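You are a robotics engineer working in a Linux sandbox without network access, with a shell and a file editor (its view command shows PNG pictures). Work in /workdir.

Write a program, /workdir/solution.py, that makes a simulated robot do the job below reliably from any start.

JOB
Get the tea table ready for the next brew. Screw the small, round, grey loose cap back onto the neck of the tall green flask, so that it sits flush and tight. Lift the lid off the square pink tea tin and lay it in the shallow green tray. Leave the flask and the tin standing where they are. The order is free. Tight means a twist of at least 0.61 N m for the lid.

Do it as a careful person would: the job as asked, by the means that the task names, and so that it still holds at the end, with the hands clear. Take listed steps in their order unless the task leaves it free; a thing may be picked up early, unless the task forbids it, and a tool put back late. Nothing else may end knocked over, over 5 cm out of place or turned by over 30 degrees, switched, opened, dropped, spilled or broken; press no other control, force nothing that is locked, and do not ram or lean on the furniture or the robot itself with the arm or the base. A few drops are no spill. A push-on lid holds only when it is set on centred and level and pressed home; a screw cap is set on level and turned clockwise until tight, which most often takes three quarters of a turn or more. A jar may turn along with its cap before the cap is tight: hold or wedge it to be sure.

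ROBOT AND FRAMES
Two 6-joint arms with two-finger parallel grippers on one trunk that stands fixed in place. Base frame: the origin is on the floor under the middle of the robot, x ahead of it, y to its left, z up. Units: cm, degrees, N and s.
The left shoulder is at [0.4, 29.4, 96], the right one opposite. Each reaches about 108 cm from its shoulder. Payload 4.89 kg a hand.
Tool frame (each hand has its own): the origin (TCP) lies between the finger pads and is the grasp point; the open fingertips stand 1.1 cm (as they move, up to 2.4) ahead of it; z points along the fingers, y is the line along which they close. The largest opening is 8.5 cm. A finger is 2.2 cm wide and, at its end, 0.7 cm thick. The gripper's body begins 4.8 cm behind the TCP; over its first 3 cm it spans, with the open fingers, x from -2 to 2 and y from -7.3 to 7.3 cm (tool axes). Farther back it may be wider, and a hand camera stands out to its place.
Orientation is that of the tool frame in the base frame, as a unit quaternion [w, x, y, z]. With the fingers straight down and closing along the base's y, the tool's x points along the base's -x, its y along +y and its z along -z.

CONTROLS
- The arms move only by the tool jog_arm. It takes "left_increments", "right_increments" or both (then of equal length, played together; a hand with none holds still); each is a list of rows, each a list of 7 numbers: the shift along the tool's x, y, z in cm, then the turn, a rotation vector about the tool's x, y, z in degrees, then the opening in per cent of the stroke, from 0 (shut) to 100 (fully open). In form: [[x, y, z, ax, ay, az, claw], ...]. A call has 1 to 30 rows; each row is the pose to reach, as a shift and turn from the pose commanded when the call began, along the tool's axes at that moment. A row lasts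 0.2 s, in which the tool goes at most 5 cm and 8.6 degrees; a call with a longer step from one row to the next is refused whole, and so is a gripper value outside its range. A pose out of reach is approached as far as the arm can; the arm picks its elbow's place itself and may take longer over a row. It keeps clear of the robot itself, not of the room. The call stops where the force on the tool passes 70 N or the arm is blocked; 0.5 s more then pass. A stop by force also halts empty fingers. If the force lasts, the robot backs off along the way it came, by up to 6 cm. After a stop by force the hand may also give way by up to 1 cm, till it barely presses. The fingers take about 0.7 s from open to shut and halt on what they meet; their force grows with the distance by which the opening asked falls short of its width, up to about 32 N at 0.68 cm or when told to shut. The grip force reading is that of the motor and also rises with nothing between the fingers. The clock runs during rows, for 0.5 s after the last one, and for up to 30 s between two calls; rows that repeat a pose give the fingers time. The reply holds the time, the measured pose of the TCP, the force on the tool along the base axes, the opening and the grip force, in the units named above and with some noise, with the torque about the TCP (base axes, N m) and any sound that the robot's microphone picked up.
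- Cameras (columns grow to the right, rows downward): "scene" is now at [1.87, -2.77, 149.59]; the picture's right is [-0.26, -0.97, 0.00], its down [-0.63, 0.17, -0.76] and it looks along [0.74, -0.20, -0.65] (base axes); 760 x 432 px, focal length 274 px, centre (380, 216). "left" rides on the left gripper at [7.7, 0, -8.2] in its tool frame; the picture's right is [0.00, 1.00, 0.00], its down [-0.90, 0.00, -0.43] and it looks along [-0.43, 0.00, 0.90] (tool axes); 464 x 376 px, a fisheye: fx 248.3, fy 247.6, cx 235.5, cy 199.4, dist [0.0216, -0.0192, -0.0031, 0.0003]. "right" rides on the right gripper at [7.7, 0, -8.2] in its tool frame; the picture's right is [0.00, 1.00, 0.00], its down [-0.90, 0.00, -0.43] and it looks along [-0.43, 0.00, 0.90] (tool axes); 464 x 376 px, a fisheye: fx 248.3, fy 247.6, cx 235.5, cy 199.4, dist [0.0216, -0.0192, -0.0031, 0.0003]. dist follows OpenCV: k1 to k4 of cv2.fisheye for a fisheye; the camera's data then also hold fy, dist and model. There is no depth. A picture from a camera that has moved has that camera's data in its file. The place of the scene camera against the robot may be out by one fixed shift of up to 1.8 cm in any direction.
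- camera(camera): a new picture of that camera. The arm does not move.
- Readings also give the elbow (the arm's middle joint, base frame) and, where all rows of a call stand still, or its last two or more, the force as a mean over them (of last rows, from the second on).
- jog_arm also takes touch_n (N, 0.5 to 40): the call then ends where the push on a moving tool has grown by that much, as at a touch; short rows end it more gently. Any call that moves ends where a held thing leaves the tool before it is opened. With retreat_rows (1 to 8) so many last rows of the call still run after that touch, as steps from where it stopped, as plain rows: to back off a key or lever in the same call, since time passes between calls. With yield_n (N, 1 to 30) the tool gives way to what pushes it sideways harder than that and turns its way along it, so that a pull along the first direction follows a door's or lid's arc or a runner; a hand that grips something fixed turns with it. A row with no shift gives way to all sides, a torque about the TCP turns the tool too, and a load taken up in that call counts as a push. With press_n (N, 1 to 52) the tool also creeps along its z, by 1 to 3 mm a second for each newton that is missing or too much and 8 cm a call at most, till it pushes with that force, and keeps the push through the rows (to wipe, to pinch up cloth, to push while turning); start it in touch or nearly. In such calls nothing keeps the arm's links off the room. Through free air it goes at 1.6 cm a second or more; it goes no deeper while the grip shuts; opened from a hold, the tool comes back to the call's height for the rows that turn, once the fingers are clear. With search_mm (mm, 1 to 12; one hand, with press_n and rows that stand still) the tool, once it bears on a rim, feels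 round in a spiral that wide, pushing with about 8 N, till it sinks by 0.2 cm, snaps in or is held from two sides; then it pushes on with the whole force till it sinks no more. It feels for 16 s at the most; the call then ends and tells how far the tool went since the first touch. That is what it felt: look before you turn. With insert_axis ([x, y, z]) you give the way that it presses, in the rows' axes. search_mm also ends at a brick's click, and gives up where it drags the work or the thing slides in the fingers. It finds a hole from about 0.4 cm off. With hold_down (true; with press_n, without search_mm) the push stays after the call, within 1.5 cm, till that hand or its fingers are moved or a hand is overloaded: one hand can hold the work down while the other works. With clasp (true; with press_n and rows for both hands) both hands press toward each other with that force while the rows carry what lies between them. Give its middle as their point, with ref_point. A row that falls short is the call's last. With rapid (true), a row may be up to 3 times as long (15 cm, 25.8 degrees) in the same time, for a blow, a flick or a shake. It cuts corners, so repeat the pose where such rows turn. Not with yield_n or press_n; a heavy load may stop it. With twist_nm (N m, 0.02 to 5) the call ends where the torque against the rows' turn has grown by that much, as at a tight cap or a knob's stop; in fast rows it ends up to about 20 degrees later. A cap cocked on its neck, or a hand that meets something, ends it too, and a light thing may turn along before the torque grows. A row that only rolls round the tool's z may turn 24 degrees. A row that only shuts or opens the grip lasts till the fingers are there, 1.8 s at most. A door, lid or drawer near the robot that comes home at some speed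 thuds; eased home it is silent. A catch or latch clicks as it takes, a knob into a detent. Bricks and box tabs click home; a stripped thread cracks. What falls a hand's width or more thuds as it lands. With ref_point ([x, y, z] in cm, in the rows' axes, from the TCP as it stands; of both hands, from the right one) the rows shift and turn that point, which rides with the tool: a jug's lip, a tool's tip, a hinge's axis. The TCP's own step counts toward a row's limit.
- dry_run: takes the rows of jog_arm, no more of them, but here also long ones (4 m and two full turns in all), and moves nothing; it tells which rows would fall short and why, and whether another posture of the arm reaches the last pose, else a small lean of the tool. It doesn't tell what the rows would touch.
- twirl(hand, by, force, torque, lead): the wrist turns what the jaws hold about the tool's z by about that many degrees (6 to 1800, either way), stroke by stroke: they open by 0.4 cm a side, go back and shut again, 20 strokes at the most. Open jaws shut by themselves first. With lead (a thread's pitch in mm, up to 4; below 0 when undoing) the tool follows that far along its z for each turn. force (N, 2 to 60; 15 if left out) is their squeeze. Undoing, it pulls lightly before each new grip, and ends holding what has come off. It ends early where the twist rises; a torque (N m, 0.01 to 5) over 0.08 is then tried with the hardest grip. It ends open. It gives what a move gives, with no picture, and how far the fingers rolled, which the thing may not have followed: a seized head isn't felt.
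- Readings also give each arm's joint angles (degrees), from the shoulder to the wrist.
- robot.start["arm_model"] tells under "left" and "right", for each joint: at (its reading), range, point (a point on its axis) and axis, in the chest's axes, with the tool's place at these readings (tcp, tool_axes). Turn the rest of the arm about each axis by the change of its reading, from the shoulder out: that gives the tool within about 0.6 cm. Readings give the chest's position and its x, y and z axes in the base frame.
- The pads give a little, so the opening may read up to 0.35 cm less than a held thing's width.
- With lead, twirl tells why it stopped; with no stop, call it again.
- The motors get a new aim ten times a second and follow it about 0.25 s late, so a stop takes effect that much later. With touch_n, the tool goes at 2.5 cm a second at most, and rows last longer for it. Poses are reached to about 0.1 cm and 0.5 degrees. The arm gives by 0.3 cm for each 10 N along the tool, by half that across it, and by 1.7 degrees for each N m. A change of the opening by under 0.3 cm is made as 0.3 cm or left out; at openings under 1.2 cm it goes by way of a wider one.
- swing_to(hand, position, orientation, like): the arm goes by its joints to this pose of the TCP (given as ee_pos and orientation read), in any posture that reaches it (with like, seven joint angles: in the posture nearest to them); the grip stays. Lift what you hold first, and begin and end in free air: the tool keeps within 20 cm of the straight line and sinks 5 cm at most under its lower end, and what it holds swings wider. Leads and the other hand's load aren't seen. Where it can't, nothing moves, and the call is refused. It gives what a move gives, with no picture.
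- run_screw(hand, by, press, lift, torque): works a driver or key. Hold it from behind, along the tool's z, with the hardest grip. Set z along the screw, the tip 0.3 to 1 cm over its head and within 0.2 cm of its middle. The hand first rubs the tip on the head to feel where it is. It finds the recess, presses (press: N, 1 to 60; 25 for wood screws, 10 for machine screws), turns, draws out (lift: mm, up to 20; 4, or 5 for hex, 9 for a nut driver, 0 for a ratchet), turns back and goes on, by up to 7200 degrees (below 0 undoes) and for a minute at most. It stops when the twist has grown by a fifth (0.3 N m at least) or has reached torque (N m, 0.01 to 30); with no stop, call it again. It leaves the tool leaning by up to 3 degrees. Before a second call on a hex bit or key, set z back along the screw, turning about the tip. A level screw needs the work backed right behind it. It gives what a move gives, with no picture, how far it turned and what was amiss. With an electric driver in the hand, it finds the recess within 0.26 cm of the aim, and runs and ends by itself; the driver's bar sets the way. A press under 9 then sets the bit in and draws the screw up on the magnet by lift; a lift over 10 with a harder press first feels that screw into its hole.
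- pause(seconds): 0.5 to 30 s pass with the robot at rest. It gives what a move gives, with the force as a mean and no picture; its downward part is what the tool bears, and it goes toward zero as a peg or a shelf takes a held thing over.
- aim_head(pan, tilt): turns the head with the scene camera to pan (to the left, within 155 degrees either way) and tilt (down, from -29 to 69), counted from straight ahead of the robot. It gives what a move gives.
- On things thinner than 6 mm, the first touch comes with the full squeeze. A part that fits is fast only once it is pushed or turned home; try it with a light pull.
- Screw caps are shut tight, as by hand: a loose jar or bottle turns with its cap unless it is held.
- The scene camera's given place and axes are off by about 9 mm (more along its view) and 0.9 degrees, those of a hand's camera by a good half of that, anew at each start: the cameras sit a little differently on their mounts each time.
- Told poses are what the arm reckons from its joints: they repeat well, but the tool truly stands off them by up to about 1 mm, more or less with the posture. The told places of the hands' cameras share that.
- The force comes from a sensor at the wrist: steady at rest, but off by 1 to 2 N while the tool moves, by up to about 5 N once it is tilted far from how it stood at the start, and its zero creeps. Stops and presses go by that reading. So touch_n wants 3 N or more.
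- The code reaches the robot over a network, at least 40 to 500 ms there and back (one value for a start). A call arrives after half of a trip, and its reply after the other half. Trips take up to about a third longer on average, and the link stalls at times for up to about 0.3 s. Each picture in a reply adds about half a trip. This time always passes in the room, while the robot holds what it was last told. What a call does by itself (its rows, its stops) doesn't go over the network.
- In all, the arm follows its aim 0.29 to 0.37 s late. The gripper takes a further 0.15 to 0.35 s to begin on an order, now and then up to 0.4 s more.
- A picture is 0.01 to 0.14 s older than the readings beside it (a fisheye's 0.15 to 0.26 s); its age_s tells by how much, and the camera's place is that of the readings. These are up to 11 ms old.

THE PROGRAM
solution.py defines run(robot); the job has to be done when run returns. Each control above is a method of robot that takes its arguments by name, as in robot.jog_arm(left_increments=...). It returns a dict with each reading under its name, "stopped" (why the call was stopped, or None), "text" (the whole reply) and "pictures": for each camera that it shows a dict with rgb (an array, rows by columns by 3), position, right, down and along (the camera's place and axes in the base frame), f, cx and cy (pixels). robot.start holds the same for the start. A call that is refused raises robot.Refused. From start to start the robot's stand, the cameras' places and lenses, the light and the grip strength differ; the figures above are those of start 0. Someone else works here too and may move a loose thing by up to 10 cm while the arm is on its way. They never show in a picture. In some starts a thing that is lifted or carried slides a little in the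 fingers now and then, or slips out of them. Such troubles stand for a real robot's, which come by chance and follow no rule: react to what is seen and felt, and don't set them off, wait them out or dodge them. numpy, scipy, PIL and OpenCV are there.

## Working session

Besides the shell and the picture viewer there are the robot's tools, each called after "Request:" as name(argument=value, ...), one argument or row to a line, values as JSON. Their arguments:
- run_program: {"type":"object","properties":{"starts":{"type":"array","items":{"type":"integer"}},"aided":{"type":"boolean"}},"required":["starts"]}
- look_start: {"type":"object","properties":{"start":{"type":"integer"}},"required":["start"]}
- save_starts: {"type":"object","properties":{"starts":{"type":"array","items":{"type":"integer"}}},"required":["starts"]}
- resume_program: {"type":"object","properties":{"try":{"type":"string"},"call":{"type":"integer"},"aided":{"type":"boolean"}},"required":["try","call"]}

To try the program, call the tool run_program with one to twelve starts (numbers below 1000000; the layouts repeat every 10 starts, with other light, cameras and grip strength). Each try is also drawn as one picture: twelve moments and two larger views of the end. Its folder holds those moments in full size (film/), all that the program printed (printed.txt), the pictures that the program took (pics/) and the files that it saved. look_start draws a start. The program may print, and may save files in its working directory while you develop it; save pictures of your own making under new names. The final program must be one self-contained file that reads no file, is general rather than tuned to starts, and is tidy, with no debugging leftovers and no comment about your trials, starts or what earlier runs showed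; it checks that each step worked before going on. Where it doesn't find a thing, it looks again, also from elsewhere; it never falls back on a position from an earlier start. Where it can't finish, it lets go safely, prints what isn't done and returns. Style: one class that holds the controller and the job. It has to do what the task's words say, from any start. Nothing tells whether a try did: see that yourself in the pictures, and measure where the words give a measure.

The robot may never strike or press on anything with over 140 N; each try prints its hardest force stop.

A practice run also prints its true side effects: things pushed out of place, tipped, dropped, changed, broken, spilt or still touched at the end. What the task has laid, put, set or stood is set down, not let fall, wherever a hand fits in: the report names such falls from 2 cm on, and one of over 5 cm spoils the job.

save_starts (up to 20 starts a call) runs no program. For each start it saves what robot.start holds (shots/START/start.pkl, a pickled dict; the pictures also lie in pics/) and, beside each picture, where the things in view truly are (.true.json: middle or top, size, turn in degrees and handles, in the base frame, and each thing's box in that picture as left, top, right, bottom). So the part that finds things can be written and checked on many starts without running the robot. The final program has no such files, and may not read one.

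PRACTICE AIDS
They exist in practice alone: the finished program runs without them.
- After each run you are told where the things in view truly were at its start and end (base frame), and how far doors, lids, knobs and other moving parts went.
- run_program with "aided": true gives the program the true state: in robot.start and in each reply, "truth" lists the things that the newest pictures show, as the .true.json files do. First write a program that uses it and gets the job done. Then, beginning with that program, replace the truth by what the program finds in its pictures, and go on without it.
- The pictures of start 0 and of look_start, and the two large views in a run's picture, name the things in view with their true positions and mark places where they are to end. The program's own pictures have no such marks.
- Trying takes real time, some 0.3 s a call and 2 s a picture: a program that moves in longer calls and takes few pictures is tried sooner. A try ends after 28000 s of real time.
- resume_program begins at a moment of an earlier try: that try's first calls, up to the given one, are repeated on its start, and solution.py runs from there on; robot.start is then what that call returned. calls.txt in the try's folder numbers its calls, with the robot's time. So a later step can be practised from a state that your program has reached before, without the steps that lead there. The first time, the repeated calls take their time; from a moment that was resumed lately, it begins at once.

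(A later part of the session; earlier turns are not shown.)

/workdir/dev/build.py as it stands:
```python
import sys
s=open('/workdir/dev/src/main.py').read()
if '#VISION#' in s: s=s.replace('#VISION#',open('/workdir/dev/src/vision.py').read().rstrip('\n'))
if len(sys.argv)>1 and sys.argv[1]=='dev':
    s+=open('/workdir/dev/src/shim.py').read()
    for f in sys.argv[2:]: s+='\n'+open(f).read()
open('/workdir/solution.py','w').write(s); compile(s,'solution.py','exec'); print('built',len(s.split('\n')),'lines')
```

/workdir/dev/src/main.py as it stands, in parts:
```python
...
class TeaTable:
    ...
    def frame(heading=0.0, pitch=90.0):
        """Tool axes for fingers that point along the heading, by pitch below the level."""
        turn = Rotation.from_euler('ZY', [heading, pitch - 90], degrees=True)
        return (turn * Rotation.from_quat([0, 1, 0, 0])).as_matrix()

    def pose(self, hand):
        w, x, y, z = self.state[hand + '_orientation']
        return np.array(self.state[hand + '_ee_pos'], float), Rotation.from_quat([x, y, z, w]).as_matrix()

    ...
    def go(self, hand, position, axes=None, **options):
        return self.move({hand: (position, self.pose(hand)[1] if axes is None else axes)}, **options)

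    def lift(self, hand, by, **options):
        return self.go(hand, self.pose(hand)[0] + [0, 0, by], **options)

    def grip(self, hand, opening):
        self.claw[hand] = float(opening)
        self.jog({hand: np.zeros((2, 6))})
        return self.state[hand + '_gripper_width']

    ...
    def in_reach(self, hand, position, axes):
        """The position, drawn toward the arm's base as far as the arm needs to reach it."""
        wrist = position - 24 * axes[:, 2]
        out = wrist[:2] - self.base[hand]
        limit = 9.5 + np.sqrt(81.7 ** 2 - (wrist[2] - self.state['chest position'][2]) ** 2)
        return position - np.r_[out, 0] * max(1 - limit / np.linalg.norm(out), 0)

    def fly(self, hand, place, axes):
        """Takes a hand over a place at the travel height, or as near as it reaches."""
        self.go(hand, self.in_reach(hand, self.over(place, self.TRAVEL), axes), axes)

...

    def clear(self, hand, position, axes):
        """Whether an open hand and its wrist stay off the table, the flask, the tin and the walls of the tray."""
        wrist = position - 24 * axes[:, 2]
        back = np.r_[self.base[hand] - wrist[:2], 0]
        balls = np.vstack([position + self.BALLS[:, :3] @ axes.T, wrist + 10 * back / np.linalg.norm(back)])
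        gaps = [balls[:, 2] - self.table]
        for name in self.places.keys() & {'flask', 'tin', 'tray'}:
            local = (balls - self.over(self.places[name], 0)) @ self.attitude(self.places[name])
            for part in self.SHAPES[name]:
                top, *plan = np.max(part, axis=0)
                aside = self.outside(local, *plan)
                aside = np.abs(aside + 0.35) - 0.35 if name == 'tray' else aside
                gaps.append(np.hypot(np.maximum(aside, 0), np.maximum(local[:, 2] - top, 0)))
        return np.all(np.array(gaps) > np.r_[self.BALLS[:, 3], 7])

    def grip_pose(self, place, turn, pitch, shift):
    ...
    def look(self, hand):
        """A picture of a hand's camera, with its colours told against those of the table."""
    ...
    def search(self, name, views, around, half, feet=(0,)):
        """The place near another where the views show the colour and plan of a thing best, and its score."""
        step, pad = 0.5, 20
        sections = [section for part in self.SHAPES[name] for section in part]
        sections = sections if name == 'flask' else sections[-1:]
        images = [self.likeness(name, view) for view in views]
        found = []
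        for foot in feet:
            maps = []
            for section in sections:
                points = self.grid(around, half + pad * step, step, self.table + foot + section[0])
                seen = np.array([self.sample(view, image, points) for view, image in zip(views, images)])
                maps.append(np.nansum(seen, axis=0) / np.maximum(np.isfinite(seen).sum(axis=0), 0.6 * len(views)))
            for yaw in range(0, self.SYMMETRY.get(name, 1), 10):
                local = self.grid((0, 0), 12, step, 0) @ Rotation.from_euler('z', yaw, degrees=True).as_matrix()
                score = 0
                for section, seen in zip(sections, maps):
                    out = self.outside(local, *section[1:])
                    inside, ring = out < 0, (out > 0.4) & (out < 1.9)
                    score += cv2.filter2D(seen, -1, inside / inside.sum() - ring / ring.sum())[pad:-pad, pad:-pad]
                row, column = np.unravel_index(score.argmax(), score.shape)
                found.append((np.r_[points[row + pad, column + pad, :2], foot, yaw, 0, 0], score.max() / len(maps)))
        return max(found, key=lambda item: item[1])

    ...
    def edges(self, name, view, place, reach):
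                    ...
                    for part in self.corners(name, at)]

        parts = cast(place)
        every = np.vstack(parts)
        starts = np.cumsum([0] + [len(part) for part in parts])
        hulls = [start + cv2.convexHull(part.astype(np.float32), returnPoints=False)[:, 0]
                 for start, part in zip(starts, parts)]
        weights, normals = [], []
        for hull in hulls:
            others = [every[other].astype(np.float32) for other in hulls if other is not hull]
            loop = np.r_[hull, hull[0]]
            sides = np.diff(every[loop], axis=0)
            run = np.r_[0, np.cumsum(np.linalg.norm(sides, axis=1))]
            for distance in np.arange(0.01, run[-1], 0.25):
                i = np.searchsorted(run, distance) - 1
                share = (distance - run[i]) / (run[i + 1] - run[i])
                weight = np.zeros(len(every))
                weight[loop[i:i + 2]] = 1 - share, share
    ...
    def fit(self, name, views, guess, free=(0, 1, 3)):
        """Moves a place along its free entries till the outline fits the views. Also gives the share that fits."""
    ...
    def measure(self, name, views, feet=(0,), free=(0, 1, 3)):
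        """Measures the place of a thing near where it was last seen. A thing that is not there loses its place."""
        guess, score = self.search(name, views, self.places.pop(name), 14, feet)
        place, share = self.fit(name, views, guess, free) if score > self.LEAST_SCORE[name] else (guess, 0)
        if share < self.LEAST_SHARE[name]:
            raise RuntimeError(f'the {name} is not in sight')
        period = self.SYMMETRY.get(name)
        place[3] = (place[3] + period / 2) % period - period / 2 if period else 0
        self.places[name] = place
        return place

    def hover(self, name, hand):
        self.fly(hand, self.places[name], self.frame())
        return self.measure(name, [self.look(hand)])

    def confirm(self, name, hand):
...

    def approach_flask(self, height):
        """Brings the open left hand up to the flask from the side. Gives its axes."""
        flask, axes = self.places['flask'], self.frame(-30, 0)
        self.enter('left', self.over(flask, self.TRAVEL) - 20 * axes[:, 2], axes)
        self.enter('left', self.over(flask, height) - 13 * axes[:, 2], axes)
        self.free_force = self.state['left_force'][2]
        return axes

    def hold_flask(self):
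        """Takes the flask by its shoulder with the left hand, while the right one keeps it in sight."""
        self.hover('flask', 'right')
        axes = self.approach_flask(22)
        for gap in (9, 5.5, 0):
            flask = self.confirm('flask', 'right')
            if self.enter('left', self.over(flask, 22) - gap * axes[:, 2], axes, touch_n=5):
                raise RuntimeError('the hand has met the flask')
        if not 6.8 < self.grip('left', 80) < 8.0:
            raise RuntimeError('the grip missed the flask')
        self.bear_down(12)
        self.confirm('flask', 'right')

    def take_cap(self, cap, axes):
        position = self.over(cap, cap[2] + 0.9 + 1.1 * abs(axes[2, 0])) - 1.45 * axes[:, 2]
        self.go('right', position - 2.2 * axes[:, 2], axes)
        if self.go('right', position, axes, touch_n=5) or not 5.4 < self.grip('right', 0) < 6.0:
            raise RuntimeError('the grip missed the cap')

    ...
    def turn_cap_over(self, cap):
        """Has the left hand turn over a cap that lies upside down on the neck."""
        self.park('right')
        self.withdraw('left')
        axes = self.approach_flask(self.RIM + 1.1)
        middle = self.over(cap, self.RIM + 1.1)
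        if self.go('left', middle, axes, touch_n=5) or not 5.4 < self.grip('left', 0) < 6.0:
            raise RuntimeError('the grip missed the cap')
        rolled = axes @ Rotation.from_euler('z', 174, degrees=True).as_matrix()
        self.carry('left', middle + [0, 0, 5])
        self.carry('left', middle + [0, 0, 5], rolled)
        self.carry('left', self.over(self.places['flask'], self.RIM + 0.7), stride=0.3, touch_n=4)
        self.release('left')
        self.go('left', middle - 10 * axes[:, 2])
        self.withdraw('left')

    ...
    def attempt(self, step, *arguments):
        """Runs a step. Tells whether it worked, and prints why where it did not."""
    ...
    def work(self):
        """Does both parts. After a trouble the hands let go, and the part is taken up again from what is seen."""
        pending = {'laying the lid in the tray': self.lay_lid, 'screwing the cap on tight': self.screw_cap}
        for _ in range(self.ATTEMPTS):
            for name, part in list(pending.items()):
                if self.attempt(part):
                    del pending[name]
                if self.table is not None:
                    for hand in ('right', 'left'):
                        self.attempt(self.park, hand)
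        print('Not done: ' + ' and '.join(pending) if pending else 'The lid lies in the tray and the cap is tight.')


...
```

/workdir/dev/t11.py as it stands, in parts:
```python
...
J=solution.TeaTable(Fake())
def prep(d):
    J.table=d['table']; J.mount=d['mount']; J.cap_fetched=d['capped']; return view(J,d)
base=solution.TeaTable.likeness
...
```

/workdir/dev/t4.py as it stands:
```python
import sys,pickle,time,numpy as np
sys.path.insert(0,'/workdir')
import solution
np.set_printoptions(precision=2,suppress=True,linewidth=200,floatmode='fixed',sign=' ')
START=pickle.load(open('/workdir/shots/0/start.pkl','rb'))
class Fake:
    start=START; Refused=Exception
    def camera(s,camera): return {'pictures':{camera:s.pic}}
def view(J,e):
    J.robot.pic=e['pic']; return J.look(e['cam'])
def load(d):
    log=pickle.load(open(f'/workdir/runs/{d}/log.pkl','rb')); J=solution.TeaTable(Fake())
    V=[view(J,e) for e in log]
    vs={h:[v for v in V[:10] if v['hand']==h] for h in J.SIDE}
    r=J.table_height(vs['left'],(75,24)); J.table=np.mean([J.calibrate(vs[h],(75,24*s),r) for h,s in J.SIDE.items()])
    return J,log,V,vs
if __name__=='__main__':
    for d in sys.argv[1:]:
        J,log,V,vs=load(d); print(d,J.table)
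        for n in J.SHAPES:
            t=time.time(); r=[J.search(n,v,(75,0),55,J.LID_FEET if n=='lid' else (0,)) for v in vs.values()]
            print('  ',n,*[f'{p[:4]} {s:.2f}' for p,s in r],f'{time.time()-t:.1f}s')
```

```bash
cd /workdir/dev; cp src/main.py src/main_v23.py; python - <<'E'
p='/workdir/dev/src/main.py'; s=open(p).read()
def rep(a,b):
    global s
    assert s.count(a)==1,(s.count(a),a); s=s.replace(a,b)
rep("""        sections = [section for part in self.SHAPES[name] for section in part]
        sections = sections if name == 'flask' else sections[-1:]
""","""        sections = self.SHAPES[name][0][:3] if name == 'flask' else self.SHAPES[name][-1][-1:]
""")
rep("""        for hull in hulls:
            others""","""        for hull in hulls[:1] if name == 'flask' and self.cap_fetched else hulls:
            others""")
rep('''        """Measures the place of a thing near where it was last seen. A thing that is not there loses its place."""
        guess, score = self.search(name, views, self.places.pop(name), 14, feet)
        place, share = self.fit(name, views, guess, free) if score > self.LEAST_SCORE[name] else (guess, 0)
        if share < self.LEAST_SHARE[name]:
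''','''        """Measures the place of a thing at or near the one where it was last seen."""
        found, score = self.search(name, views, self.places[name], 14, feet)
        place, share = max((self.fit(name, views, guess, free) for guess in (found, self.places[name])),
                           key=lambda item: item[1])
        if score < self.LEAST_SCORE[name] or share < self.LEAST_SHARE[name]:
''')
rep('''        self.fly(hand, self.places[name], self.frame())
        return self.measure(name, [self.look(hand)])
''','''        """Measures a thing from right above it. The hand follows one that was moved, and turns for one that is hidden."""
        for heading in (0, 0, 80, -80, 0):
            before = self.places[name]
            self.fly(hand, before, self.frame(heading))
            if self.attempt(self.measure, name, [self.look(hand)]) and np.linalg.norm((self.places[name] - before)[:2]) < 3:
                return self.places[name]
        raise RuntimeError(f'the {name} is not where it was')
''')
rep('''        return self.go(hand, self.pose(hand)[0] + [0, 0, by], **options)
''','''        position, axes = self.pose(hand)
        return self.go(hand, self.in_reach(hand, position + [0, 0, by], axes), **options)
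''')
rep('''    def clear(self, hand, position, axes):
        """Whether an open hand and its wrist stay off the table, the flask, the tin and the walls of the tray."""
        wrist = position - 24 * axes[:, 2]
        back = np.r_[self.base[hand] - wrist[:2], 0]
        balls = np.vstack([position + self.BALLS[:, :3] @ axes.T, wrist + 10 * back / np.linalg.norm(back)])
        gaps = [balls[:, 2] - self.table]
''','''    def balls(self, hand, position, axes):
        """The middles and radii of balls that cover an open hand and its wrist."""
        wrist = position - 24 * axes[:, 2]
        back = np.r_[self.base[hand] - wrist[:2], 0]
        middles = np.vstack([position + self.BALLS[:, :3] @ axes.T, wrist + 10 * back / np.linalg.norm(back)])
        return middles, np.r_[self.BALLS[:, 3], 7]

    def clear(self, hand, position, axes):
        """Whether a hand stays off the table, the other hand, the flask, the tin and the walls of the tray."""
        balls, radii = self.balls(hand, position, axes)
        other = 'left' if hand == 'right' else 'right'
        gaps = [balls[:, 2] - self.table]
        for middle, radius in zip(*self.balls(other, *self.pose(other))):
            gaps.append(np.linalg.norm(balls - middle, axis=1) - radius - 1)
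''')
rep("        return np.all(np.array(gaps) > np.r_[self.BALLS[:, 3], 7])\n","        return np.all(np.array(gaps) > radii)\n")
rep('''    def approach_flask(self, height):
        """Brings the open left hand up to the flask from the side. Gives its axes."""
        flask, axes = self.places['flask'], self.frame(-30, 0)
''','''    def approach_flask(self, height, pitch):
        """Brings the open left hand up to the flask from the side. Gives its axes."""
        flask, axes = self.places['flask'], self.frame(-30, pitch)
''')
rep("self.approach_flask(22)","self.approach_flask(22, 20)")
rep("self.approach_flask(self.RIM + 1.1)","self.approach_flask(self.RIM + 1.1, 0)")
rep("not 5.4 < self.grip('right', 0) < 6.0","not 5.4 < self.grip('right', 0) < 6.3")
rep('''                if self.attempt(part):
                    del pending[name]
                if self.table is not None:
''','''                if self.attempt(part):
                    del pending[name]
                else:
                    self.places.clear()
                if self.table is not None:
''')
open(p,'w').write(s)
E
python build.py; cat > t12.py <<'E'
from t11 import *
import time
D=[d for d in D if not (d['run'][:3]=='022' and d['n']==17)]
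V=[prep(d) for d in D]; E=[]; rng=np.random.default_rng(0)
for d,v in zip(D,V):
    J.table=d['table']; J.mount=d['mount']; J.cap_fetched=d['capped']; row=[]
    for off in (0.8,8):
        a=rng.uniform(0,6.28); J.places={'flask':np.r_[np.array(d['true'][:2])+off*np.array([np.cos(a),np.sin(a)]),0,0,0,0]}
        try: e=np.linalg.norm(J.measure('flask',[v])[:2]-d['true'][:2])
        except RuntimeError: e=9
        row.append(e)
    E.append(row+[d['capped']])
    if max(row)>0.4: print(d['run'],d['n'],d['stack'][1],d['capped'],np.array(row))
E=np.array(E); print(np.percentile(E[:,:2],[50,90,99],axis=0), E[E[:,2]>0,0])
E
time python t12.py
```

```text
built 748 lines
019_start4 64 hold_flask False [ 0.16  0.73]
023_start0 43 confirm False [ 0.26  9.00]
023_start1 133 confirm False [ 0.21  9.00]
023_start3 199 confirm False [ 0.16  0.64]
023_start6 42 confirm False [ 0.20  9.00]
023_start6 233 confirm False [ 0.06  9.00]
[[ 0.13  0.13]
 [ 0.23  0.25]
 [ 0.30  9.00]] [ 0.19  0.25  0.24  0.26  0.32  0.24  0.24  0.20  0.30  0.23  0.27  0.16  0.19]
real	0m59.334s
user	0m58.931s
sys	0m0.556s
```

```bash
cd /workdir; python dev/build.py dev; cat dev/summary.py
```

```text
built 800 lines
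import sys,glob,re,pickle,numpy as np
for d in sorted(sum([glob.glob(f'/workdir/runs/{a}*') for a in sys.argv[1:]],[])):
    try: L=open(d+'/trace.txt').read().split('\n')
    except: print(d,'no trace'); continue
    print('==',d.split('/')[-1], open(d+'/printed.txt').read().strip()[:300])
    for i,l in enumerate(L):
        if ' | ' in l:
            extra=l.split(' | ',1)[1]
            if 'force on the tool changed' in extra and 'heard' not in extra: continue
            if extra=='heard: pop': continue
            print('   ',l.split(' ')[0],l.split(' ')[2],extra[:200])
```

Request:
run_program(
  starts=[0,1,2,4,6,11],
  aided=true,
)

```text
start 0: the program ran to its end; ended at 207 s after 132 calls; force stops 0; side effects: none; picture: runs/024_start0/film.png
truly, at the start (base frame, cm): tea flask middle [75.0, -15.0, 92.9], turned 0.0 degrees; tea tin middle [77.0, 5.0, 85.6], turned 0.0 degrees
truly, at the end (base frame, cm): tea flask middle [74.6, -14.8, 92.9], turned -4.0 degrees; tea tin middle [77.1, 5.3, 85.6], turned 0.0 degrees; lid middle [74.6, -14.8, 105.3], turned 101.0 degrees; lid middle [73.2, 22.1, 81.3], turned -90.0 degrees; kit tray middle [73.0, 22.0, 81.5], turned 0.0 degrees
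truly, parts that move: kettle lid turns from 0 (shut) to 82 (open) degrees: -0 at the start, -0 to -0 on the way, -0 at the end; kettle switch turns from 0 (shut) to 14 (open) degrees: 0 at the start, 0 to 0 on the way, 0 at the end; first aid drawer slides from 0 (shut) to 312 (open) mm: 0 at the start, 0 to 0 on the way, 0 at the end; tea drawer slides from 0 (shut) to 312 (open) mm: 0 at the start, 0 to 0 on the way, 0 at the end
The lid lies in the tray and the cap is tight.

start 1: the program ran to its end; ended at 272 s after 136 calls; force stops 0; side effects: none; picture: runs/024_start1/film.png
truly, at the start (base frame, cm): tea flask middle [70.0, -10.0, 92.9], turned 0.0 degrees; tea tin middle [72.0, 10.0, 85.6], turned 0.0 degrees; lid middle [72.0, 10.0, 90.7], turned 0.0 degrees; kit tray middle [68.0, 27.0, 81.5], turned 0.0 degrees
truly, at the end (base frame, cm): tea flask middle [69.6, -9.9, 92.9], turned 0.0 degrees; tea tin middle [72.1, 9.9, 85.6], turned 0.0 degrees; lid middle [69.6, -9.9, 105.4], turned -130.0 degrees; lid middle [68.0, 26.9, 81.3], turned -90.0 degrees; kit tray middle [68.0, 27.0, 81.5], turned 0.0 degrees
truly, parts that move: kettle lid turns from 0 (shut) to 82 (open) degrees: -0 at the start, -0 to -0 on the way, -0 at the end; kettle switch turns from 0 (shut) to 14 (open) degrees: 0 at the start, 0 to 0 on the way, 0 at the end; first aid drawer slides from 0 (shut) to 312 (open) mm: 0 at the start, 0 to 0 on the way, 0 at the end; tea drawer slides from 0 (shut) to 312 (open) mm: 0 at the start, 0 to 0 on the way, 0 at the end
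The lid lies in the tray and the cap is tight.

start 2: the program ran to its end; ended at 531 s after 310 calls; force stops 0; side effects: none; picture: runs/024_start2/film.png
truly, at the start (base frame, cm): tea flask middle [75.0, -10.0, 92.9], turned 0.0 degrees; tea tin middle [77.0, 10.0, 85.6], turned 0.0 degrees
truly, at the end (base frame, cm): tea flask middle [74.9, -10.1, 92.9], turned 0.0 degrees; tea tin middle [77.0, 10.0, 85.6], turned 0.0 degrees; lid middle [75.2, -10.6, 106.7], turned -58.0 degrees; lid middle [73.0, 26.8, 81.3], turned -90.0 degrees; kit tray middle [73.0, 27.0, 81.5], turned 0.0 degrees
truly, parts that move: kettle lid turns from 0 (shut) to 82 (open) degrees: -0 at the start, -0 to -0 on the way, -0 at the end; kettle switch turns from 0 (shut) to 14 (open) degrees: 0 at the start, 0 to 0 on the way, 0 at the end; first aid drawer slides from 0 (shut) to 312 (open) mm: 0 at the start, 0 to 0 on the way, 0 at the end; tea drawer slides from 0 (shut) to 312 (open) mm: 0 at the start, 0 to 0 on the way, 0 at the end
Trouble: the flask is not in sight
Trouble: the flask is not in sight
Trouble: the flask is not in sight
Trouble: the flask is not in sight
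Trouble: the flask is not in sight
Trouble: the flask is not in sight
Not done: screwing the cap on tight

start 4: the program ran to its end; ended at 250 s after 132 calls; force stops 0; side effects: none; picture: runs/024_start4/film.png
truly, at the start (base frame, cm): tea flask middle [70.0, -10.0, 92.9], turned 0.0 degrees; tea tin middle [72.0, 10.0, 85.6], turned 0.0 degrees
truly, at the end (base frame, cm): tea flask middle [69.9, -10.0, 92.9], turned -1.0 degrees; tea tin middle [72.0, 10.0, 85.6], turned 0.0 degrees; lid middle [69.9, -10.0, 105.3], turned 97.0 degrees; lid middle [67.9, 27.0, 81.3], turned -90.0 degrees; kit tray middle [68.0, 27.0, 81.5], turned 0.0 degrees
truly, parts that move: kettle lid turns from 0 (shut) to 82 (open) degrees: -0 at the start, -0 to -0 on the way, -0 at the end; kettle switch turns from 0 (shut) to 14 (open) degrees: 0 at the start, 0 to 0 on the way, 0 at the end; first aid drawer slides from 0 (shut) to 312 (open) mm: 0 at the start, 0 to 0 on the way, 0 at the end; tea drawer slides from 0 (shut) to 312 (open) mm: 0 at the start, 0 to 0 on the way, 0 at the end
The lid lies in the tray and the cap is tight.

start 6: the program ran to its end; ended at 209 s after 133 calls; force stops 0; side effects: none; picture: runs/024_start6/film.png
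truly, at the start (base frame, cm): tea flask middle [75.0, -15.0, 92.9], turned 0.0 degrees; tea tin middle [77.0, 5.0, 85.6], turned 0.0 degrees
truly, at the end (base frame, cm): tea flask middle [74.9, -14.9, 92.9], turned 0.0 degrees; tea tin middle [77.0, 5.0, 85.6], turned 0.0 degrees; lid middle [74.9, -14.9, 105.3], turned 100.0 degrees; lid middle [72.8, 22.2, 81.3], turned -90.0 degrees; kit tray middle [73.0, 22.0, 81.5], turned 0.0 degrees
truly, parts that move: kettle lid turns from 0 (shut) to 82 (open) degrees: -0 at the start, -0 to -0 on the way, -0 at the end; kettle switch turns from 0 (shut) to 14 (open) degrees: 0 at the start, 0 to 0 on the way, 0 at the end; first aid drawer slides from 0 (shut) to 312 (open) mm: 0 at the start, 0 to 0 on the way, 0 at the end; tea drawer slides from 0 (shut) to 312 (open) mm: 0 at the start, 0 to 0 on the way, 0 at the end
The lid lies in the tray and the cap is tight.

start 11: the program ran to its end; ended at 222 s after 132 calls; force stops 0; side effects: none; picture: runs/024_start11/film.png
truly, at the start (base frame, cm): tea flask middle [70.0, -10.0, 92.9], turned 0.0 degrees; tea tin middle [72.0, 10.0, 85.6], turned 0.0 degrees; lid middle [72.0, 10.0, 90.7], turned 0.0 degrees
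truly, at the end (base frame, cm): tea flask middle [69.9, -9.9, 92.9], turned -1.0 degrees; tea tin middle [72.1, 9.9, 85.6], turned 0.0 degrees; lid middle [69.9, -9.9, 105.3], turned 100.0 degrees; lid middle [68.1, 27.0, 81.3], turned -90.0 degrees; kit tray middle [68.0, 27.0, 81.5], turned 0.0 degrees
truly, parts that move: kettle lid turns from 0 (shut) to 82 (open) degrees: -0 at the start, -0 to -0 on the way, -0 at the end; kettle switch turns from 0 (shut) to 14 (open) degrees: 0 at the start, 0 to 0 on the way, 0 at the end; first aid drawer slides from 0 (shut) to 312 (open) mm: 0 at the start, 0 to 0 on the way, 0 at the end; tea drawer slides from 0 (shut) to 312 (open) mm: 0 at the start, 0 to 0 on the way, 0 at the end
The lid lies in the tray and the cap is tight.
```

```bash
cd /workdir; cat > dev/tr.sh <<'E'
#!/bin/bash
grep -vE "survey" /workdir/runs/$1/trace.txt | sed -E "s/move<go<//; s/<attempt(<experiment)?//g; s/<screw_cap//; s/<lay_lid//; s/<spy_//; s/the force on the tool changed by as much as was asked.*/TOUCH/" | cut -c1-${2:-170}
E
dev/tr.sh 024_start1 | sed -n '/hover<hold_flask/,$p' | grep -v "park" | cut -c1-165 | head -80
```

```text
59 t121.0 fly<hover<hold_flask   R [69.96, -9.98, 113.03] F[-0.8, -0.3, -0.1] T[0.03, -0.11, 0.02] w8.52 g0.1 j15.8
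60 tNone look<hover<hold_flask camera {'camera': 'right'}
     search ['flask', 14] [[70.5, -10.0, 0.0, 0.0, 0.0, 0.0], 0.63]
     fit ['flask'] [[70.08, -10.05, 0.0, 43.68, 0.0, 0.0], 0.94]
     fit ['flask'] [[70.08, -10.05, 0.0, 4.59, 0.0, 0.0], 0.94]
61 t125.2 enter<approach_flask<hold_flask   L [53.67, -0.68, 119.79] F[-1.0, -0.1, 0.2] T[-0.09, 0.01, 0.06] w8.52 g0.1 j-0.5
62 t127.4 enter<approach_flask<hold_flask   L [59.53, -4.02, 106.51] F[-1.1, 0.4, 0.5] T[-0.09, 0.03, 0.03] w8.52 g0.2 j-0.1
63 tNone look<confirm<hold_flask camera {'camera': 'right'}
     search ['flask', 14] [[70.58, -10.05, 0.0, 0.0, 0.0, 0.0], 0.63]
     fit ['flask'] [[70.09, -10.04, 0.0, 4.62, 0.0, 0.0], 0.93]
     fit ['flask'] [[70.09, -10.05, 0.0, 4.52, 0.0, 0.0], 0.93]
64 t131.1 enter<hold_flask  {'touch_n': 5} L [62.8, -5.77, 105.12] F[-1.5, -0.1, 0.2] T[-0.1, -0.02, 0.12] w8.52 g0.2 j-0.2
65 tNone look<confirm<hold_flask camera {'camera': 'right'}
     search ['flask', 14] [[70.59, -10.04, 0.0, 0.0, 0.0, 0.0], 0.62]
     fit ['flask'] [[70.1, -10.07, 0.0, 41.85, 0.0, 0.0], 0.92]
     fit ['flask'] [[70.1, -10.05, 0.0, 2.8, 0.0, 0.0], 0.91]
66 t134.5 enter<hold_flask  {'touch_n': 5} L [65.68, -7.47, 103.93] F[-1.1, 0.1, 0.5] T[-0.1, 0.03, 0.07] w8.52 g0.1 j0.3
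67 tNone look<confirm<hold_flask camera {'camera': 'right'}
     search ['flask', 14] [[70.6, -10.07, 0.0, 0.0, 0.0, 0.0], 0.62]
     fit ['flask'] [[70.09, -10.06, 0.0, 40.88, 0.0, 0.0], 0.91]
     fit ['flask'] [[70.11, -10.04, 0.0, 4.01, 0.0, 0.0], 0.91]
68 t138.6 enter<hold_flask  {'touch_n': 5} L [70.07, -10.08, 102.0] F[-1.1, 0.0, 0.4] T[-0.08, 0.02, 0.06] w8.52 g0.1 j-0.1
69 t141.1 grip<hold_flask   L [70.1, -10.06, 102.39] F[1.6, -0.4, 7.8] T[-0.1, 0.07, 0.0] w7.39 g19.2 j-0.5
70 t142.5 lift<bear_down<hold_flask   L [70.09, -10.05, 102.39] F[1.8, -0.5, 11.5] T[-0.1, 0.07, 0.01] w7.39 g19.1 j-0.5
71 tNone look<confirm<hold_flask camera {'camera': 'right'}
     search ['flask', 14] [[71.09, -10.06, 0.0, 0.0, 0.0, 0.0], 0.43]
     fit ['flask'] [[69.96, -10.04, 0.0, 4.44, 0.0, 0.0], 0.54]
     fit ['flask'] [[70.04, -10.08, 0.0, -47.44, 0.0, 0.0], 0.54]
72 t145.7 fly<hover<fetch_cap   R [75.01, -25.07, 113.08] F[-0.6, 0.2, 0.1] T[-0.03, -0.06, 0.0] w8.52 g0.2 j2.9
73 tNone look<hover<fetch_cap camera {'camera': 'right'}
     search ['cap', 14] [[75.0, -25.0, 0.0, 0.0, 0.0, 0.0], 0.99]
     fit ['cap'] [[75.15, -25.07, 0.0, -1.63, 0.0, 0.0], 1.0]
     fit ['cap'] [[75.15, -25.07, 0.0, -1.63, 0.0, 0.0], 1.0]
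     choose_grip ['right', 30] [0, 90, 0]
74 t147.7 fly<descend<fetch_cap   R [75.16, -25.04, 113.08] F[-0.7, 0.6, 0.4] T[-0.1, -0.07, 0.01] w8.52 g0.0 j2.8
75 t150.6 descend<fetch_cap   R [75.17, -25.16, 87.89] F[-0.1, 0.0, 0.4] T[-0.02, -0.02, 0.01] w8.52 g0.1 j2.8
76 tNone look<confirm<fetch_cap camera {'camera': 'right'}
     search ['cap', 14] [[75.15, -25.07, 0.0, 0.0, 0.0, 0.0], 0.98]
     fit ['cap'] [[75.08, -25.02, 0.0, -2.49, 0.0, 0.0], 1.0]
     fit ['cap'] [[75.08, -25.02, 0.0, -2.49, 0.0, 0.0], 1.0]
77 t152.6 take_cap<fetch_cap   R [75.08, -25.04, 84.64] F[-0.8, 0.3, 0.7] T[-0.04, -0.1, 0.03] w8.52 g0.1 j3.1
78 t154.7 take_cap<fetch_cap  {'touch_n': 5} R [75.05, -25.03, 82.32] F[-0.1, 0.2, 1.1] T[-0.04, 0.0, 0.01] w8.52 g0.1 j2.9
79 t157.4 grip<take_cap<fetch_cap   R [75.01, -25.03, 82.36] F[-0.2, 0.4, 0.8] T[-0.08, -0.01, 0.01] w5.71 g34.8 j2.9
80 t160.4 carry<fetch_cap   R [75.16, -25.05, 110.32] F[-0.3, 0.3, 0.1] T[-0.05, -0.04, 0.02] w5.71 g35.1 j2.9
81 t162.7 carry<fetch_cap   R [70.04, -10.07, 110.39] F[-0.2, -0.2, -0.1] T[0.01, -0.03, 0.03] w5.71 g34.6 j15.5
82 t164.1 carry<fetch_cap   R [69.86, -10.13, 109.33] F[-0.1, -0.1, 0.1] T[0.01, -0.01, 0.04] w5.71 g34.4 j15.7
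83 t167.1 carry<fetch_cap  {'touch_n': 4} R [69.98, -10.0, 107.0] F[0.2, 1.4, 0.9] T[0.09, -0.01, 0.02] w5.71 g35.0 j15.7 | stopped in row 10 (right hand): TOUCH
84 t169.2 grip<release<inspect_cap   R [69.97, -10.15, 107.01] F[0.1, 0.4, 0.3] T[-0.07, 0.04, 0.01] w8.52 g0.0 j15.6
85 t170.7 lift<inspect_cap   R [69.95, -10.11, 109.34] F[-0.4, 0.4, -0.8] T[-0.05, -0.05, 0.01] w8.52 g0.1 j15.6
86 t172.1 inspect_cap   R [70.05, -10.07, 111.74] F[-0.4, -0.3, 0.1] T[0.04, -0.05, 0.01] w8.52 g0.1 j15.7
87 t173.5 inspect_cap   R [70.04, -10.04, 111.87] F[0.2, -0.1, -0.3] T[0.0, 0.04, 0.01] w8.52 g0.0 j15.7
88 tNone look<inspect_cap camera {'camera': 'right'}
      TRUE ('tea flask', (10.0, 10.0, 25.8)) (69.9, -10.0, 92.9, 0.0, 0)
      TRUE ('lid', (5.8, 5.8, 1.8)) (69.9, -10.0, 105.5, 0.0, 0)
     search ['cap', 2] [[70.04, -10.08, 24.7, 0.0, 0.0, 0.0], 0.89]
     fit ['cap'] [[69.98, -10.03, 24.67, 0.0, 0.0, 0.0], 1.0]
     inspect_cap [] [[69.98, -10.03, 24.67, 0.0, 0.0, 0.0], 'seated']
89 t176.4 grip<tighten   L [70.14, -10.07, 103.13] F[1.9, -1.0, 13.9] T[-0.07, 0.02, 0.05] w6.55 g33.5 j-0.5
90 t177.8 lift<bear_down<tighten   L [70.14, -10.07, 103.13] F[3.0, -1.6, 23.4] T[-0.01, 0.14, 0.06] w6.55 g33.8 j-0.5
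91 t183.6 take_cap<tighten   R [69.99, -10.07, 109.31] F[-0.5, 0.4, 0.3] T[-0.08, -0.07, 0.02] w8.52 g0.2 j-142.1
92 t185.7 take_cap<tighten  {'touch_n': 5} R [69.96, -10.06, 107.11] F[-0.2, 0.2, 0.4] T[-0.05, -0.01, 0.01] w8.52 g0.1 j-142.1
93 t188.4 grip<take_cap<tighten   R [69.96, -10.01, 107.08] F[-0.5, 0.1, 0.2] T[0.01, -0.16, 0.01] w5.71 g34.5 j-142.1
94 t189.8 tighten  {'press_n': 12} R [69.96, -10.02, 107.06] F[-0.7, -1.0, 16.1] T[-0.03, 0.1, 0.08] w5.71 g34.9 j-127.5
95 t191.3 tighten  {'press_n': 12} R [69.95, -10.04, 107.04] F[-3.1, 0.0, 13.4] T[-0.18, 0.17, 0.07] w5.71 g35.1 j-112.4
96 t192.8 tighten  {'press_n': 12} R [69.95, -10.05, 107.03] F[-3.4, -0.3, 13.0] T[-0.14, 0.1, 0.19] w5.71 g34.5 j-97.5
97 t194.2 tighten  {'press_n': 12} R [69.92, -10.07, 107.03] F[-3.0, 0.2, 11.2] T[-0.24, 0.18, 0.26] w5.71 g34.6 j-82.4
98 t195.7 tighten  {'press_n': 12} R [69.92, -10.07, 107.02] F[-2.9, 0.0, 11.2] T[-0.13, 0.14, 0.23] w5.71 g34.3 j-78.8
99 t197.1 tighten  {'press_n': 12} R [69.91, -10.07, 107.02] F[-3.5, -0.5, 10.6] T[-0.04, -0.05, 0.1] w5.71 g34.1 j-74.4
100 t198.5 tighten  {'press_n': 12} R [69.9, -10.07, 107.01] F[-3.4, -0.3, 9.7] T[-0.07, 0.09, 0.07] w5.71 g33.6 j-70.7
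101 t200.0 tighten  {'press_n': 12} R [69.89, -10.07, 107.01] F[-3.9, -0.4, 12.0] T[-0.08, 0.1, 0.14] w5.71 g34.4 j-66.4
102 t201.4 tighten  {'press_n': 12} R [69.91, -10.07, 107.01] F[-4.9, -1.3, 11.8] T[0.14, -0.11, 0.17] w5.71 g34.3 j-62.6
103 t202.8 tighten  {'press_n': 12} R [69.91, -10.07, 107.01] F[-5.7, -1.3, 11.2] T[0.24, -0.21, 0.19] w5.71 g34.2 j-58.9
104 t204.3 tighten  {'press_n': 12} R [69.9, -10.08, 107.0] F[-4.2, -1.7, 13.3] T[0.25, 0.09, 0.21] w5.71 g33.9 j-54.6
105 t205.7 tighten  {'press_n': 12} R [69.87, -10.07, 107.0] F[-4.4, -1.3, 12.3] T[0.17, 0.12, 0.37] w5.71 g33.4 j-50.9
     tighten [] [0.36]
106 t208.5 grip<release<inspect_cap   R [70.25, -10.37, 106.47] F[13.1, -6.6, -11.0] T[-0.15, -0.16, -0.07] w8.16 g0.0 j-50.7
107 t210.9 lift<inspect_cap   R [70.09, -10.09, 109.18] F[-1.0, 0.1, 0.3] T[-0.03, -0.14, 0.02] w8.52 g0.0 j-50.6
108 t212.4 inspect_cap   R [69.98, -10.04, 111.87] F[0.2, -0.1, -0.3] T[0.01, 0.04, 0.03] w8.52 g0.0 j-50.5
109 t215.6 inspect_cap   R [70.02, -10.06, 111.84] F[-0.1, 0.2, 0.2] T[-0.03, 0.01, 0.02] w8.52 g0.0 j16.0
110 tNone look<inspect_cap camera {'camera': 'right'}
```

```bash
cd /workdir; dev/tr.sh 024_start2 | sed -n '/hover<hold_flask/,$p' | grep -v "park" | cut -c1-165 | head -60
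```

```text
59 t106.7 fly<hover<hold_flask   R [74.57, -9.53, 112.95] F[-1.0, -0.2, -0.2] T[0.02, -0.14, -0.02] w8.53 g0.1 j15.1
60 tNone look<hover<hold_flask camera {'camera': 'right'}
     search ['flask', 14] [[75.5, -10.0, 0.0, 0.0, 0.0, 0.0], 0.58]
     fit ['flask'] [[75.03, -10.02, 0.0, 14.2, 0.0, 0.0], 0.93]
     fit ['flask'] [[75.02, -10.02, 0.0, 28.67, 0.0, 0.0], 0.93]
61 t110.2 enter<approach_flask<hold_flask   L [58.68, -0.65, 119.83] F[-0.3, 1.1, -0.7] T[-0.14, -0.01, -0.06] w8.53 g0.1 j-1.7
62 t112.2 enter<approach_flask<hold_flask   L [64.46, -3.97, 106.47] F[-0.6, 0.9, 0.0] T[-0.09, 0.05, -0.01] w8.53 g0.1 j-1.1
63 tNone look<confirm<hold_flask camera {'camera': 'right'}
     search ['flask', 14] [[75.53, -10.02, 0.0, 0.0, 0.0, 0.0], 0.59]
     fit ['flask'] [[75.03, -10.04, 0.0, 7.69, 0.0, 0.0], 0.92]
     fit ['flask'] [[75.01, -10.03, 0.0, -18.8, 0.0, 0.0], 0.91]
64 t115.4 enter<hold_flask  {'touch_n': 5} L [67.72, -5.81, 105.1] F[-0.7, 0.9, -0.3] T[-0.09, 0.03, 0.0] w8.53 g0.1 j-0.7
65 tNone look<confirm<hold_flask camera {'camera': 'right'}
     search ['flask', 14] [[75.53, -10.04, 0.0, 0.0, 0.0, 0.0], 0.58]
     fit ['flask'] [[75.03, -10.03, 0.0, -22.78, 0.0, 0.0], 0.92]
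     fit ['flask'] [[75.03, -10.03, 0.0, 15.96, 0.0, 0.0], 0.93]
66 t118.2 enter<hold_flask  {'touch_n': 5} L [70.49, -7.47, 103.95] F[-0.7, 0.8, 0.5] T[-0.05, 0.09, 0.02] w8.53 g0.1 j-0.7
67 tNone look<confirm<hold_flask camera {'camera': 'right'}
     search ['flask', 14] [[75.53, -10.03, 0.0, 0.0, 0.0, 0.0], 0.58]
     fit ['flask'] [[75.03, -10.04, 0.0, -22.47, 0.0, 0.0], 0.9]
     fit ['flask'] [[75.02, -10.04, 0.0, 16.61, 0.0, 0.0], 0.9]
68 t121.9 enter<hold_flask  {'touch_n': 5} L [75.08, -10.02, 102.04] F[-0.8, 1.2, -0.1] T[-0.12, 0.04, -0.03] w8.53 g0.0 j-0.9
69 t124.2 grip<hold_flask   L [75.07, -10.05, 102.36] F[0.6, -0.1, 6.9] T[-0.09, -0.01, 0.0] w7.41 g27.7 j-0.9
70 t125.4 lift<bear_down<hold_flask   L [75.07, -10.05, 102.36] F[1.1, 0.0, 8.6] T[-0.09, 0.03, -0.02] w7.41 g27.1 j-0.9
71 t126.6 lift<bear_down<hold_flask   L [75.06, -10.04, 102.36] F[1.3, -0.1, 12.6] T[-0.08, 0.09, -0.01] w7.41 g27.2 j-0.9
72 tNone look<confirm<hold_flask camera {'camera': 'right'}
     search ['flask', 14] [[76.53, -10.54, 0.0, 0.0, 0.0, 0.0], 0.4]
     fit ['flask'] [[75.14, -9.95, 0.0, 18.51, 0.0, 0.0], 0.34]
     fit ['flask'] [[75.05, -10.01, 0.0, 62.1, 0.0, 0.0], 0.48]
73 t129.1 fly<hover<fetch_cap   R [79.95, -25.06, 113.01] F[-1.0, -0.6, -0.2] T[0.1, -0.17, -0.04] w8.53 g0.1 j2.6
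74 tNone look<hover<fetch_cap camera {'camera': 'right'}
     search ['cap', 14] [[80.0, -25.0, 0.0, 0.0, 0.0, 0.0], 1.0]
     fit ['cap'] [[79.97, -25.04, 0.0, 0.22, 0.0, 0.0], 1.0]
     fit ['cap'] [[79.97, -25.04, 0.0, 0.22, 0.0, 0.0], 1.0]
     choose_grip ['right', 30] [0, 90, 0]
75 t130.6 fly<descend<fetch_cap   R [79.99, -25.03, 113.1] F[-0.8, -0.1, -0.7] T[0.01, -0.11, -0.03] w8.53 g0.0 j3.2
76 t133.2 descend<fetch_cap   R [80.0, -25.12, 87.92] F[-0.3, -0.2, 0.3] T[0.06, -0.04, -0.02] w8.53 g0.1 j2.8
77 tNone look<confirm<fetch_cap camera {'camera': 'right'}
     search ['cap', 14] [[79.97, -25.04, 0.0, 0.0, 0.0, 0.0], 0.99]
     fit ['cap'] [[79.99, -24.99, 0.0, 3.09, 0.0, 0.0], 1.0]
     fit ['cap'] [[79.99, -24.99, 0.0, 3.09, 0.0, 0.0], 1.0]
78 t134.7 take_cap<fetch_cap   R [79.95, -24.96, 84.55] F[-0.6, -0.6, -0.4] T[0.07, -0.09, -0.03] w8.53 g0.0 j2.7
79 t136.6 take_cap<fetch_cap  {'touch_n': 5} R [80.01, -25.04, 82.44] F[0.4, -0.2, 0.1] T[0.03, 0.04, -0.02] w8.53 g0.1 j2.7
80 t139.0 grip<take_cap<fetch_cap   R [80.06, -25.05, 82.46] F[0.3, -1.0, 1.9] T[0.16, -0.07, -0.04] w5.71 g30.7 j2.6
81 t141.8 carry<fetch_cap   R [79.93, -24.94, 110.42] F[-0.2, -0.4, -1.0] T[0.06, -0.07, -0.05] w5.71 g31.0 j2.7
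82 t143.8 carry<fetch_cap   R [75.13, -10.04, 110.44] F[-0.2, -1.1, -0.4] T[0.14, -0.05, 0.0] w5.71 g31.0 j14.6
83 t145.1 carry<fetch_cap   R [75.08, -10.12, 109.47] F[-0.8, -0.7, -0.4] T[0.1, -0.13, -0.02] w5.71 g30.4 j14.5
84 t147.0 carry<fetch_cap  {'touch_n': 4} R [75.1, -10.08, 108.29] F[0.0, -0.7, 0.2] T[0.1, -0.03, -0.02] w5.71 g30.8 j14.6 | stopped in row 6 (right hand): TOUCH
85 t148.8 grip<release<inspect_cap   R [75.18, -10.06, 108.29] F[-0.4, -0.5, 0.0] T[0.09, -0.08, -0.02] w8.53 g0.1 j14.5
86 t150.0 lift<inspect_cap   R [75.18, -10.08, 109.31] F[0.1, -0.5, -0.9] T[0.09, 0.0, -0.06] w8.53 g0.1 j14.5
87 t151.2 inspect_cap   R [75.02, -10.0, 111.82] F[-0.7, -0.3, -0.2] T[0.05, -0.12, -0.02] w8.53 g0.1 j14.6
88 t152.4 inspect_cap   R [75.06, -10.06, 111.9] F[-0.8, -0.3, -0.1] T[0.05, -0.12, -0.03] w8.53 g0.0 j15.1
89 tNone look<inspect_cap camera {'camera': 'right'}
      TRUE ('lid', (5.8, 5.8, 1.8)) (75.3, -10.1, 105.9, 1.0, 18)
     search ['cap', 2] [[75.05, -10.01, 24.7, 0.0, 0.0, 0.0], 0.72]
     fit ['cap'] [[74.23, -9.94, 25.92, 0.0, 0.0, 0.0], 0.77]
     inspect_cap [] [[74.23, -9.94, 25.92, 0.0, 0.0, 0.0], 'upside down']
93 t160.2 grip<release<withdraw<turn_cap_over   L [75.1, -10.08, 102.67] F[-0.7, 1.0, -0.1] T[-0.09, 0.04, -0.04] w8.53 g0.1 j-0.9
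94 t161.6 withdraw<turn_cap_over   L [70.46, -7.47, 103.63] F[-0.3, 0.7, -0.4] T[-0.09, 0.0, 0.0] w8.53 g0.0 j-0.6
95 t163.1 withdraw<turn_cap_over   L [67.74, -5.78, 105.08] F[-0.5, 0.3, 0.0] T[-0.03, 0.04, 0.04] w8.53 g0.1 j-1.1
```

```bash
cd /workdir; dev/tr.sh 024_start1 | sed -n '/^110 /,$p' | grep -v "park" | cut -c1-165 | head -32; dev/tr.sh 024_start2 | sed -n '/^96 /,$p' | grep -E "turn_cap|TRUE|fit|inspect" | cut -c1-165 | head -40; ls runs/024_start2/pics | grep png | sed -n 18,32p | tr '\n' ' '
```

```text
110 tNone look<inspect_cap camera {'camera': 'right'}
      TRUE ('tea flask', (10.0, 10.0, 25.8)) (69.6, -9.9, 92.9, 0.0, 0)
      TRUE ('lid', (5.8, 5.8, 1.8)) (69.6, -9.9, 105.5, -89.0, 0)
     search ['cap', 2] [[69.54, -10.08, 24.7, 0.0, 0.0, 0.0], 0.89]
     fit ['cap'] [[69.66, -9.89, 24.51, 0.0, 0.0, 0.0], 1.0]
     inspect_cap [] [[69.66, -9.89, 24.51, 0.0, 0.0, 0.0], 'seated']
111 t217.6 grip<tighten   L [69.83, -9.99, 103.22] F[-4.9, 1.4, 24.4] T[-0.05, 0.07, 0.13] w6.43 g29.3 j-0.5
112 t223.5 take_cap<tighten   R [69.65, -9.93, 109.11] F[-0.6, 0.1, 0.5] T[-0.02, -0.07, 0.01] w8.52 g0.0 j-142.5
113 t225.7 take_cap<tighten  {'touch_n': 5} R [69.7, -9.89, 106.9] F[-0.5, -0.2, 0.6] T[0.03, -0.06, 0.03] w8.52 g0.0 j-141.8
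114 t227.9 grip<take_cap<tighten   R [69.71, -9.9, 106.87] F[2.1, -1.0, 0.3] T[0.07, -0.08, 0.03] w5.81 g34.1 j-141.8
115 t229.3 tighten  {'press_n': 12} R [69.7, -9.94, 106.85] F[-2.1, -1.3, 17.1] T[-0.1, 0.12, 0.07] w5.81 g34.9 j-127.0
116 t230.7 tighten  {'press_n': 12} R [69.66, -9.97, 106.84] F[-2.3, -3.6, 12.7] T[-0.08, 0.12, 0.08] w5.81 g34.8 j-112.1
117 t232.2 tighten  {'press_n': 12} R [69.68, -9.97, 106.83] F[0.9, -3.4, 13.3] T[-0.18, 0.34, 1.01] w5.81 g34.3 j-98.9
     tighten [] [0.98]
118 t235.1 grip<release<inspect_cap   R [69.73, -10.04, 106.92] F[0.9, 0.7, 0.9] T[-0.06, 0.03, 0.02] w8.57 g0.4 j-99.4
119 t236.5 lift<inspect_cap   R [69.68, -9.94, 108.68] F[-0.4, -0.3, -0.4] T[0.06, -0.02, 0.01] w8.52 g0.0 j-97.0
120 t237.9 inspect_cap   R [70.04, -10.05, 111.8] F[-0.4, -0.2, -0.5] T[0.01, -0.04, 0.01] w8.52 g0.1 j-97.2
121 t242.5 inspect_cap   R [70.06, -10.08, 111.87] F[-0.4, 0.1, 0.3] T[-0.02, -0.04, 0.02] w8.52 g0.0 j15.7
122 tNone look<inspect_cap camera {'camera': 'right'}
      TRUE ('lid', (5.8, 5.8, 1.8)) (69.6, -9.9, 105.4, -130.0, 0)
     search ['cap', 2] [[69.54, -10.08, 24.7, 0.0, 0.0, 0.0], 0.9]
     fit ['cap'] [[69.67, -9.91, 24.51, 0.0, 0.0, 0.0], 1.0]
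     inspect_cap [] [[69.67, -9.91, 24.51, 0.0, 0.0, 0.0], 'seated']
123 t245.5 lift<bear_down   L [69.97, -10.05, 103.37] F[-1.1, -0.6, 15.1] T[-0.1, 0.09, 0.02] w6.19 g33.8 j-0.5
124 t246.9 lift<bear_down   L [70.06, -10.09, 103.52] F[-0.5, -1.2, 10.9] T[-0.08, 0.03, 0.09] w6.05 g27.3 j-0.5
125 t248.9 lift<bear_down   L [70.1, -10.11, 103.75] F[1.5, -1.2, 11.4] T[-0.1, 0.08, 0.04] w5.76 g29.4 j-0.6
126 t251.2 lift<bear_down   L [70.13, -10.11, 103.85] F[0.4, -2.2, 8.3] T[-0.29, 0.18, 0.1] w5.64 g32.7 j-0.1
96 t164.4 withdraw<turn_cap_over   L [64.48, -3.91, 106.45] F[-0.1, 0.2, 0.0] T[-0.04, 0.07, 0.05] w8.53 g0.0 j-0.8
97 t166.4 withdraw<turn_cap_over   L [58.64, -0.68, 119.88] F[-0.6, 0.4, -0.4] T[-0.07, -0.01, 0.03] w8.53 g0.1 j-1.7
98 t169.7 withdraw<turn_cap_over   L [52.02, 24.06, 112.99] F[0.2, -0.6, 0.1] T[0.1, 0.01, 0.0] w8.53 g0.0 j5.5
99 t173.5 enter<approach_flask<turn_cap_over   L [57.71, -0.05, 113.1] F[-0.8, 0.9, -0.3] T[-0.07, 0.09, -0.01] w8.53 g0.0 j0.0
100 t175.1 enter<approach_flask<turn_cap_over   L [63.8, -3.5, 106.89] F[-1.0, 0.8, 0.5] T[-0.01, 0.19, 0.05] w8.53 g0.1 j-0.2
101 t181.0 turn_cap_over  {'touch_n': 5} L [74.14, -10.02, 106.93] F[-1.2, 0.9, -0.2] T[-0.07, 0.1, 0.05] w8.53 g0.0 j-0.2
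102 t183.2 grip<turn_cap_over   L [74.18, -9.97, 106.94] F[-0.3, 1.9, 0.4] T[-0.02, 0.14, 0.03] w5.71 g30.9 j0.1
103 t184.7 carry<turn_cap_over   L [74.22, -9.99, 111.96] F[-0.5, 0.1, -0.4] T[-0.07, 0.08, 0.07] w5.71 g30.9 j0.1
104 t190.7 carry<turn_cap_over   L [74.25, -9.93, 111.98] F[-0.6, 0.4, 0.3] T[-0.01, 0.15, 0.06] w5.71 g30.7 j-173.7
105 t195.5 carry<turn_cap_over  {'touch_n': 4} L [75.14, -9.94, 106.5] F[-1.3, 0.2, 0.4] T[-0.02, 0.16, 0.14] w5.71 g30.6 j-173.7
106 t197.3 grip<release<turn_cap_over   L [75.14, -9.94, 106.51] F[-1.1, 0.4, 0.4] T[-0.01, 0.15, 0.11] w8.53 g0.0 j-174.1
107 t199.1 turn_cap_over   L [65.52, -4.96, 106.88] F[-0.5, -0.3, 0.1] T[-0.03, 0.12, 0.14] w8.53 g0.1 j-174.1
108 t205.1 withdraw<turn_cap_over   L [57.62, -0.12, 113.1] F[-0.2, 0.3, -0.5] T[-0.08, 0.04, 0.02] w8.53 g0.0 j0.3
109 t208.9 withdraw<turn_cap_over   L [51.98, 24.12, 113.07] F[0.5, -1.1, 0.8] T[0.16, 0.03, 0.0] w8.53 g0.0 j5.7
      TRUE ('lid', (5.8, 5.8, 1.8)) (76.0, -10.6, 106.7, -58.0, 180)
     fit ['flask'] [[74.87, -10.01, 0.0, -35.32, 0.0, 0.0], 0.84]
     fit ['flask'] [[74.88, -10.01, 0.0, -13.76, 0.0, 0.0], 0.85]
     fit ['flask'] [[74.88, -10.02, 0.0, 17.47, 0.0, 0.0], 0.85]
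     fit ['flask'] [[74.88, -10.02, 0.0, 17.47, 0.0, 0.0], 0.85]
     fit ['flask'] [[74.9, -10.03, 0.0, -5.37, 0.0, 0.0], 0.84]
     fit ['flask'] [[74.9, -10.03, 0.0, -5.37, 0.0, 0.0], 0.84]
     fit ['flask'] [[74.89, -10.02, 0.0, 16.92, 0.0, 0.0], 0.81]
     fit ['flask'] [[74.89, -10.02, 0.0, 16.92, 0.0, 0.0], 0.81]
      TRUE ('tea flask', (10.0, 10.0, 25.8)) (74.9, -10.0, 92.9, 0.0, 0)
      TRUE ('lid', (5.8, 5.8, 1.8)) (75.8, -10.6, 106.7, -58.0, 180)
     fit ['flask'] [[77.12, -9.6, 0.0, 27.64, 0.0, 0.0], 0.31]
     fit ['flask'] [[76.8, -9.71, 0.0, 61.74, 0.0, 0.0], 0.3]
      TRUE ('tea flask', (10.0, 10.0, 25.8)) (75.0, -10.0, 92.9, 0.0, 0)
      TRUE ('lid', (5.8, 5.8, 1.8)) (75.9, -10.6, 106.7, -58.0, 180)
     fit ['flask'] [[74.82, -10.03, 0.0, -0.79, 0.0, 0.0], 0.85]
     fit ['flask'] [[74.85, -10.05, 0.0, -30.34, 0.0, 0.0], 0.88]
     fit ['flask'] [[74.87, -10.04, 0.0, -60.38, 0.0, 0.0], 0.87]
     fit ['flask'] [[74.87, -10.03, 0.0, -48.35, 0.0, 0.0], 0.86]
     fit ['flask'] [[74.86, -10.04, 0.0, -0.31, 0.0, 0.0], 0.87]
     fit ['flask'] [[74.87, -10.04, 0.0, -48.91, 0.0, 0.0], 0.85]
     fit ['flask'] [[74.88, -10.05, 0.0, -8.68, 0.0, 0.0], 0.8]
     fit ['flask'] [[74.87, -10.04, 0.0, 14.14, 0.0, 0.0], 0.79]
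      TRUE ('lid', (5.8, 5.8, 1.8)) (75.8, -10.5, 106.7, -58.0, 180)
     fit ['flask'] [[74.79, -10.09, 0.0, -36.88, 0.0, 0.0], 0.4]
     fit ['flask'] [[74.82, -10.1, 0.0, -58.86, 0.0, 0.0], 0.39]
063_left.png 066_left.png 068_left.png 077_right.png 081_right.png 083_right.png 086_right.png 092_right.png 094_right.png 098_right.png 112_right.png 139_right.png 143_right.png 145_right.png 147_right.png 
```

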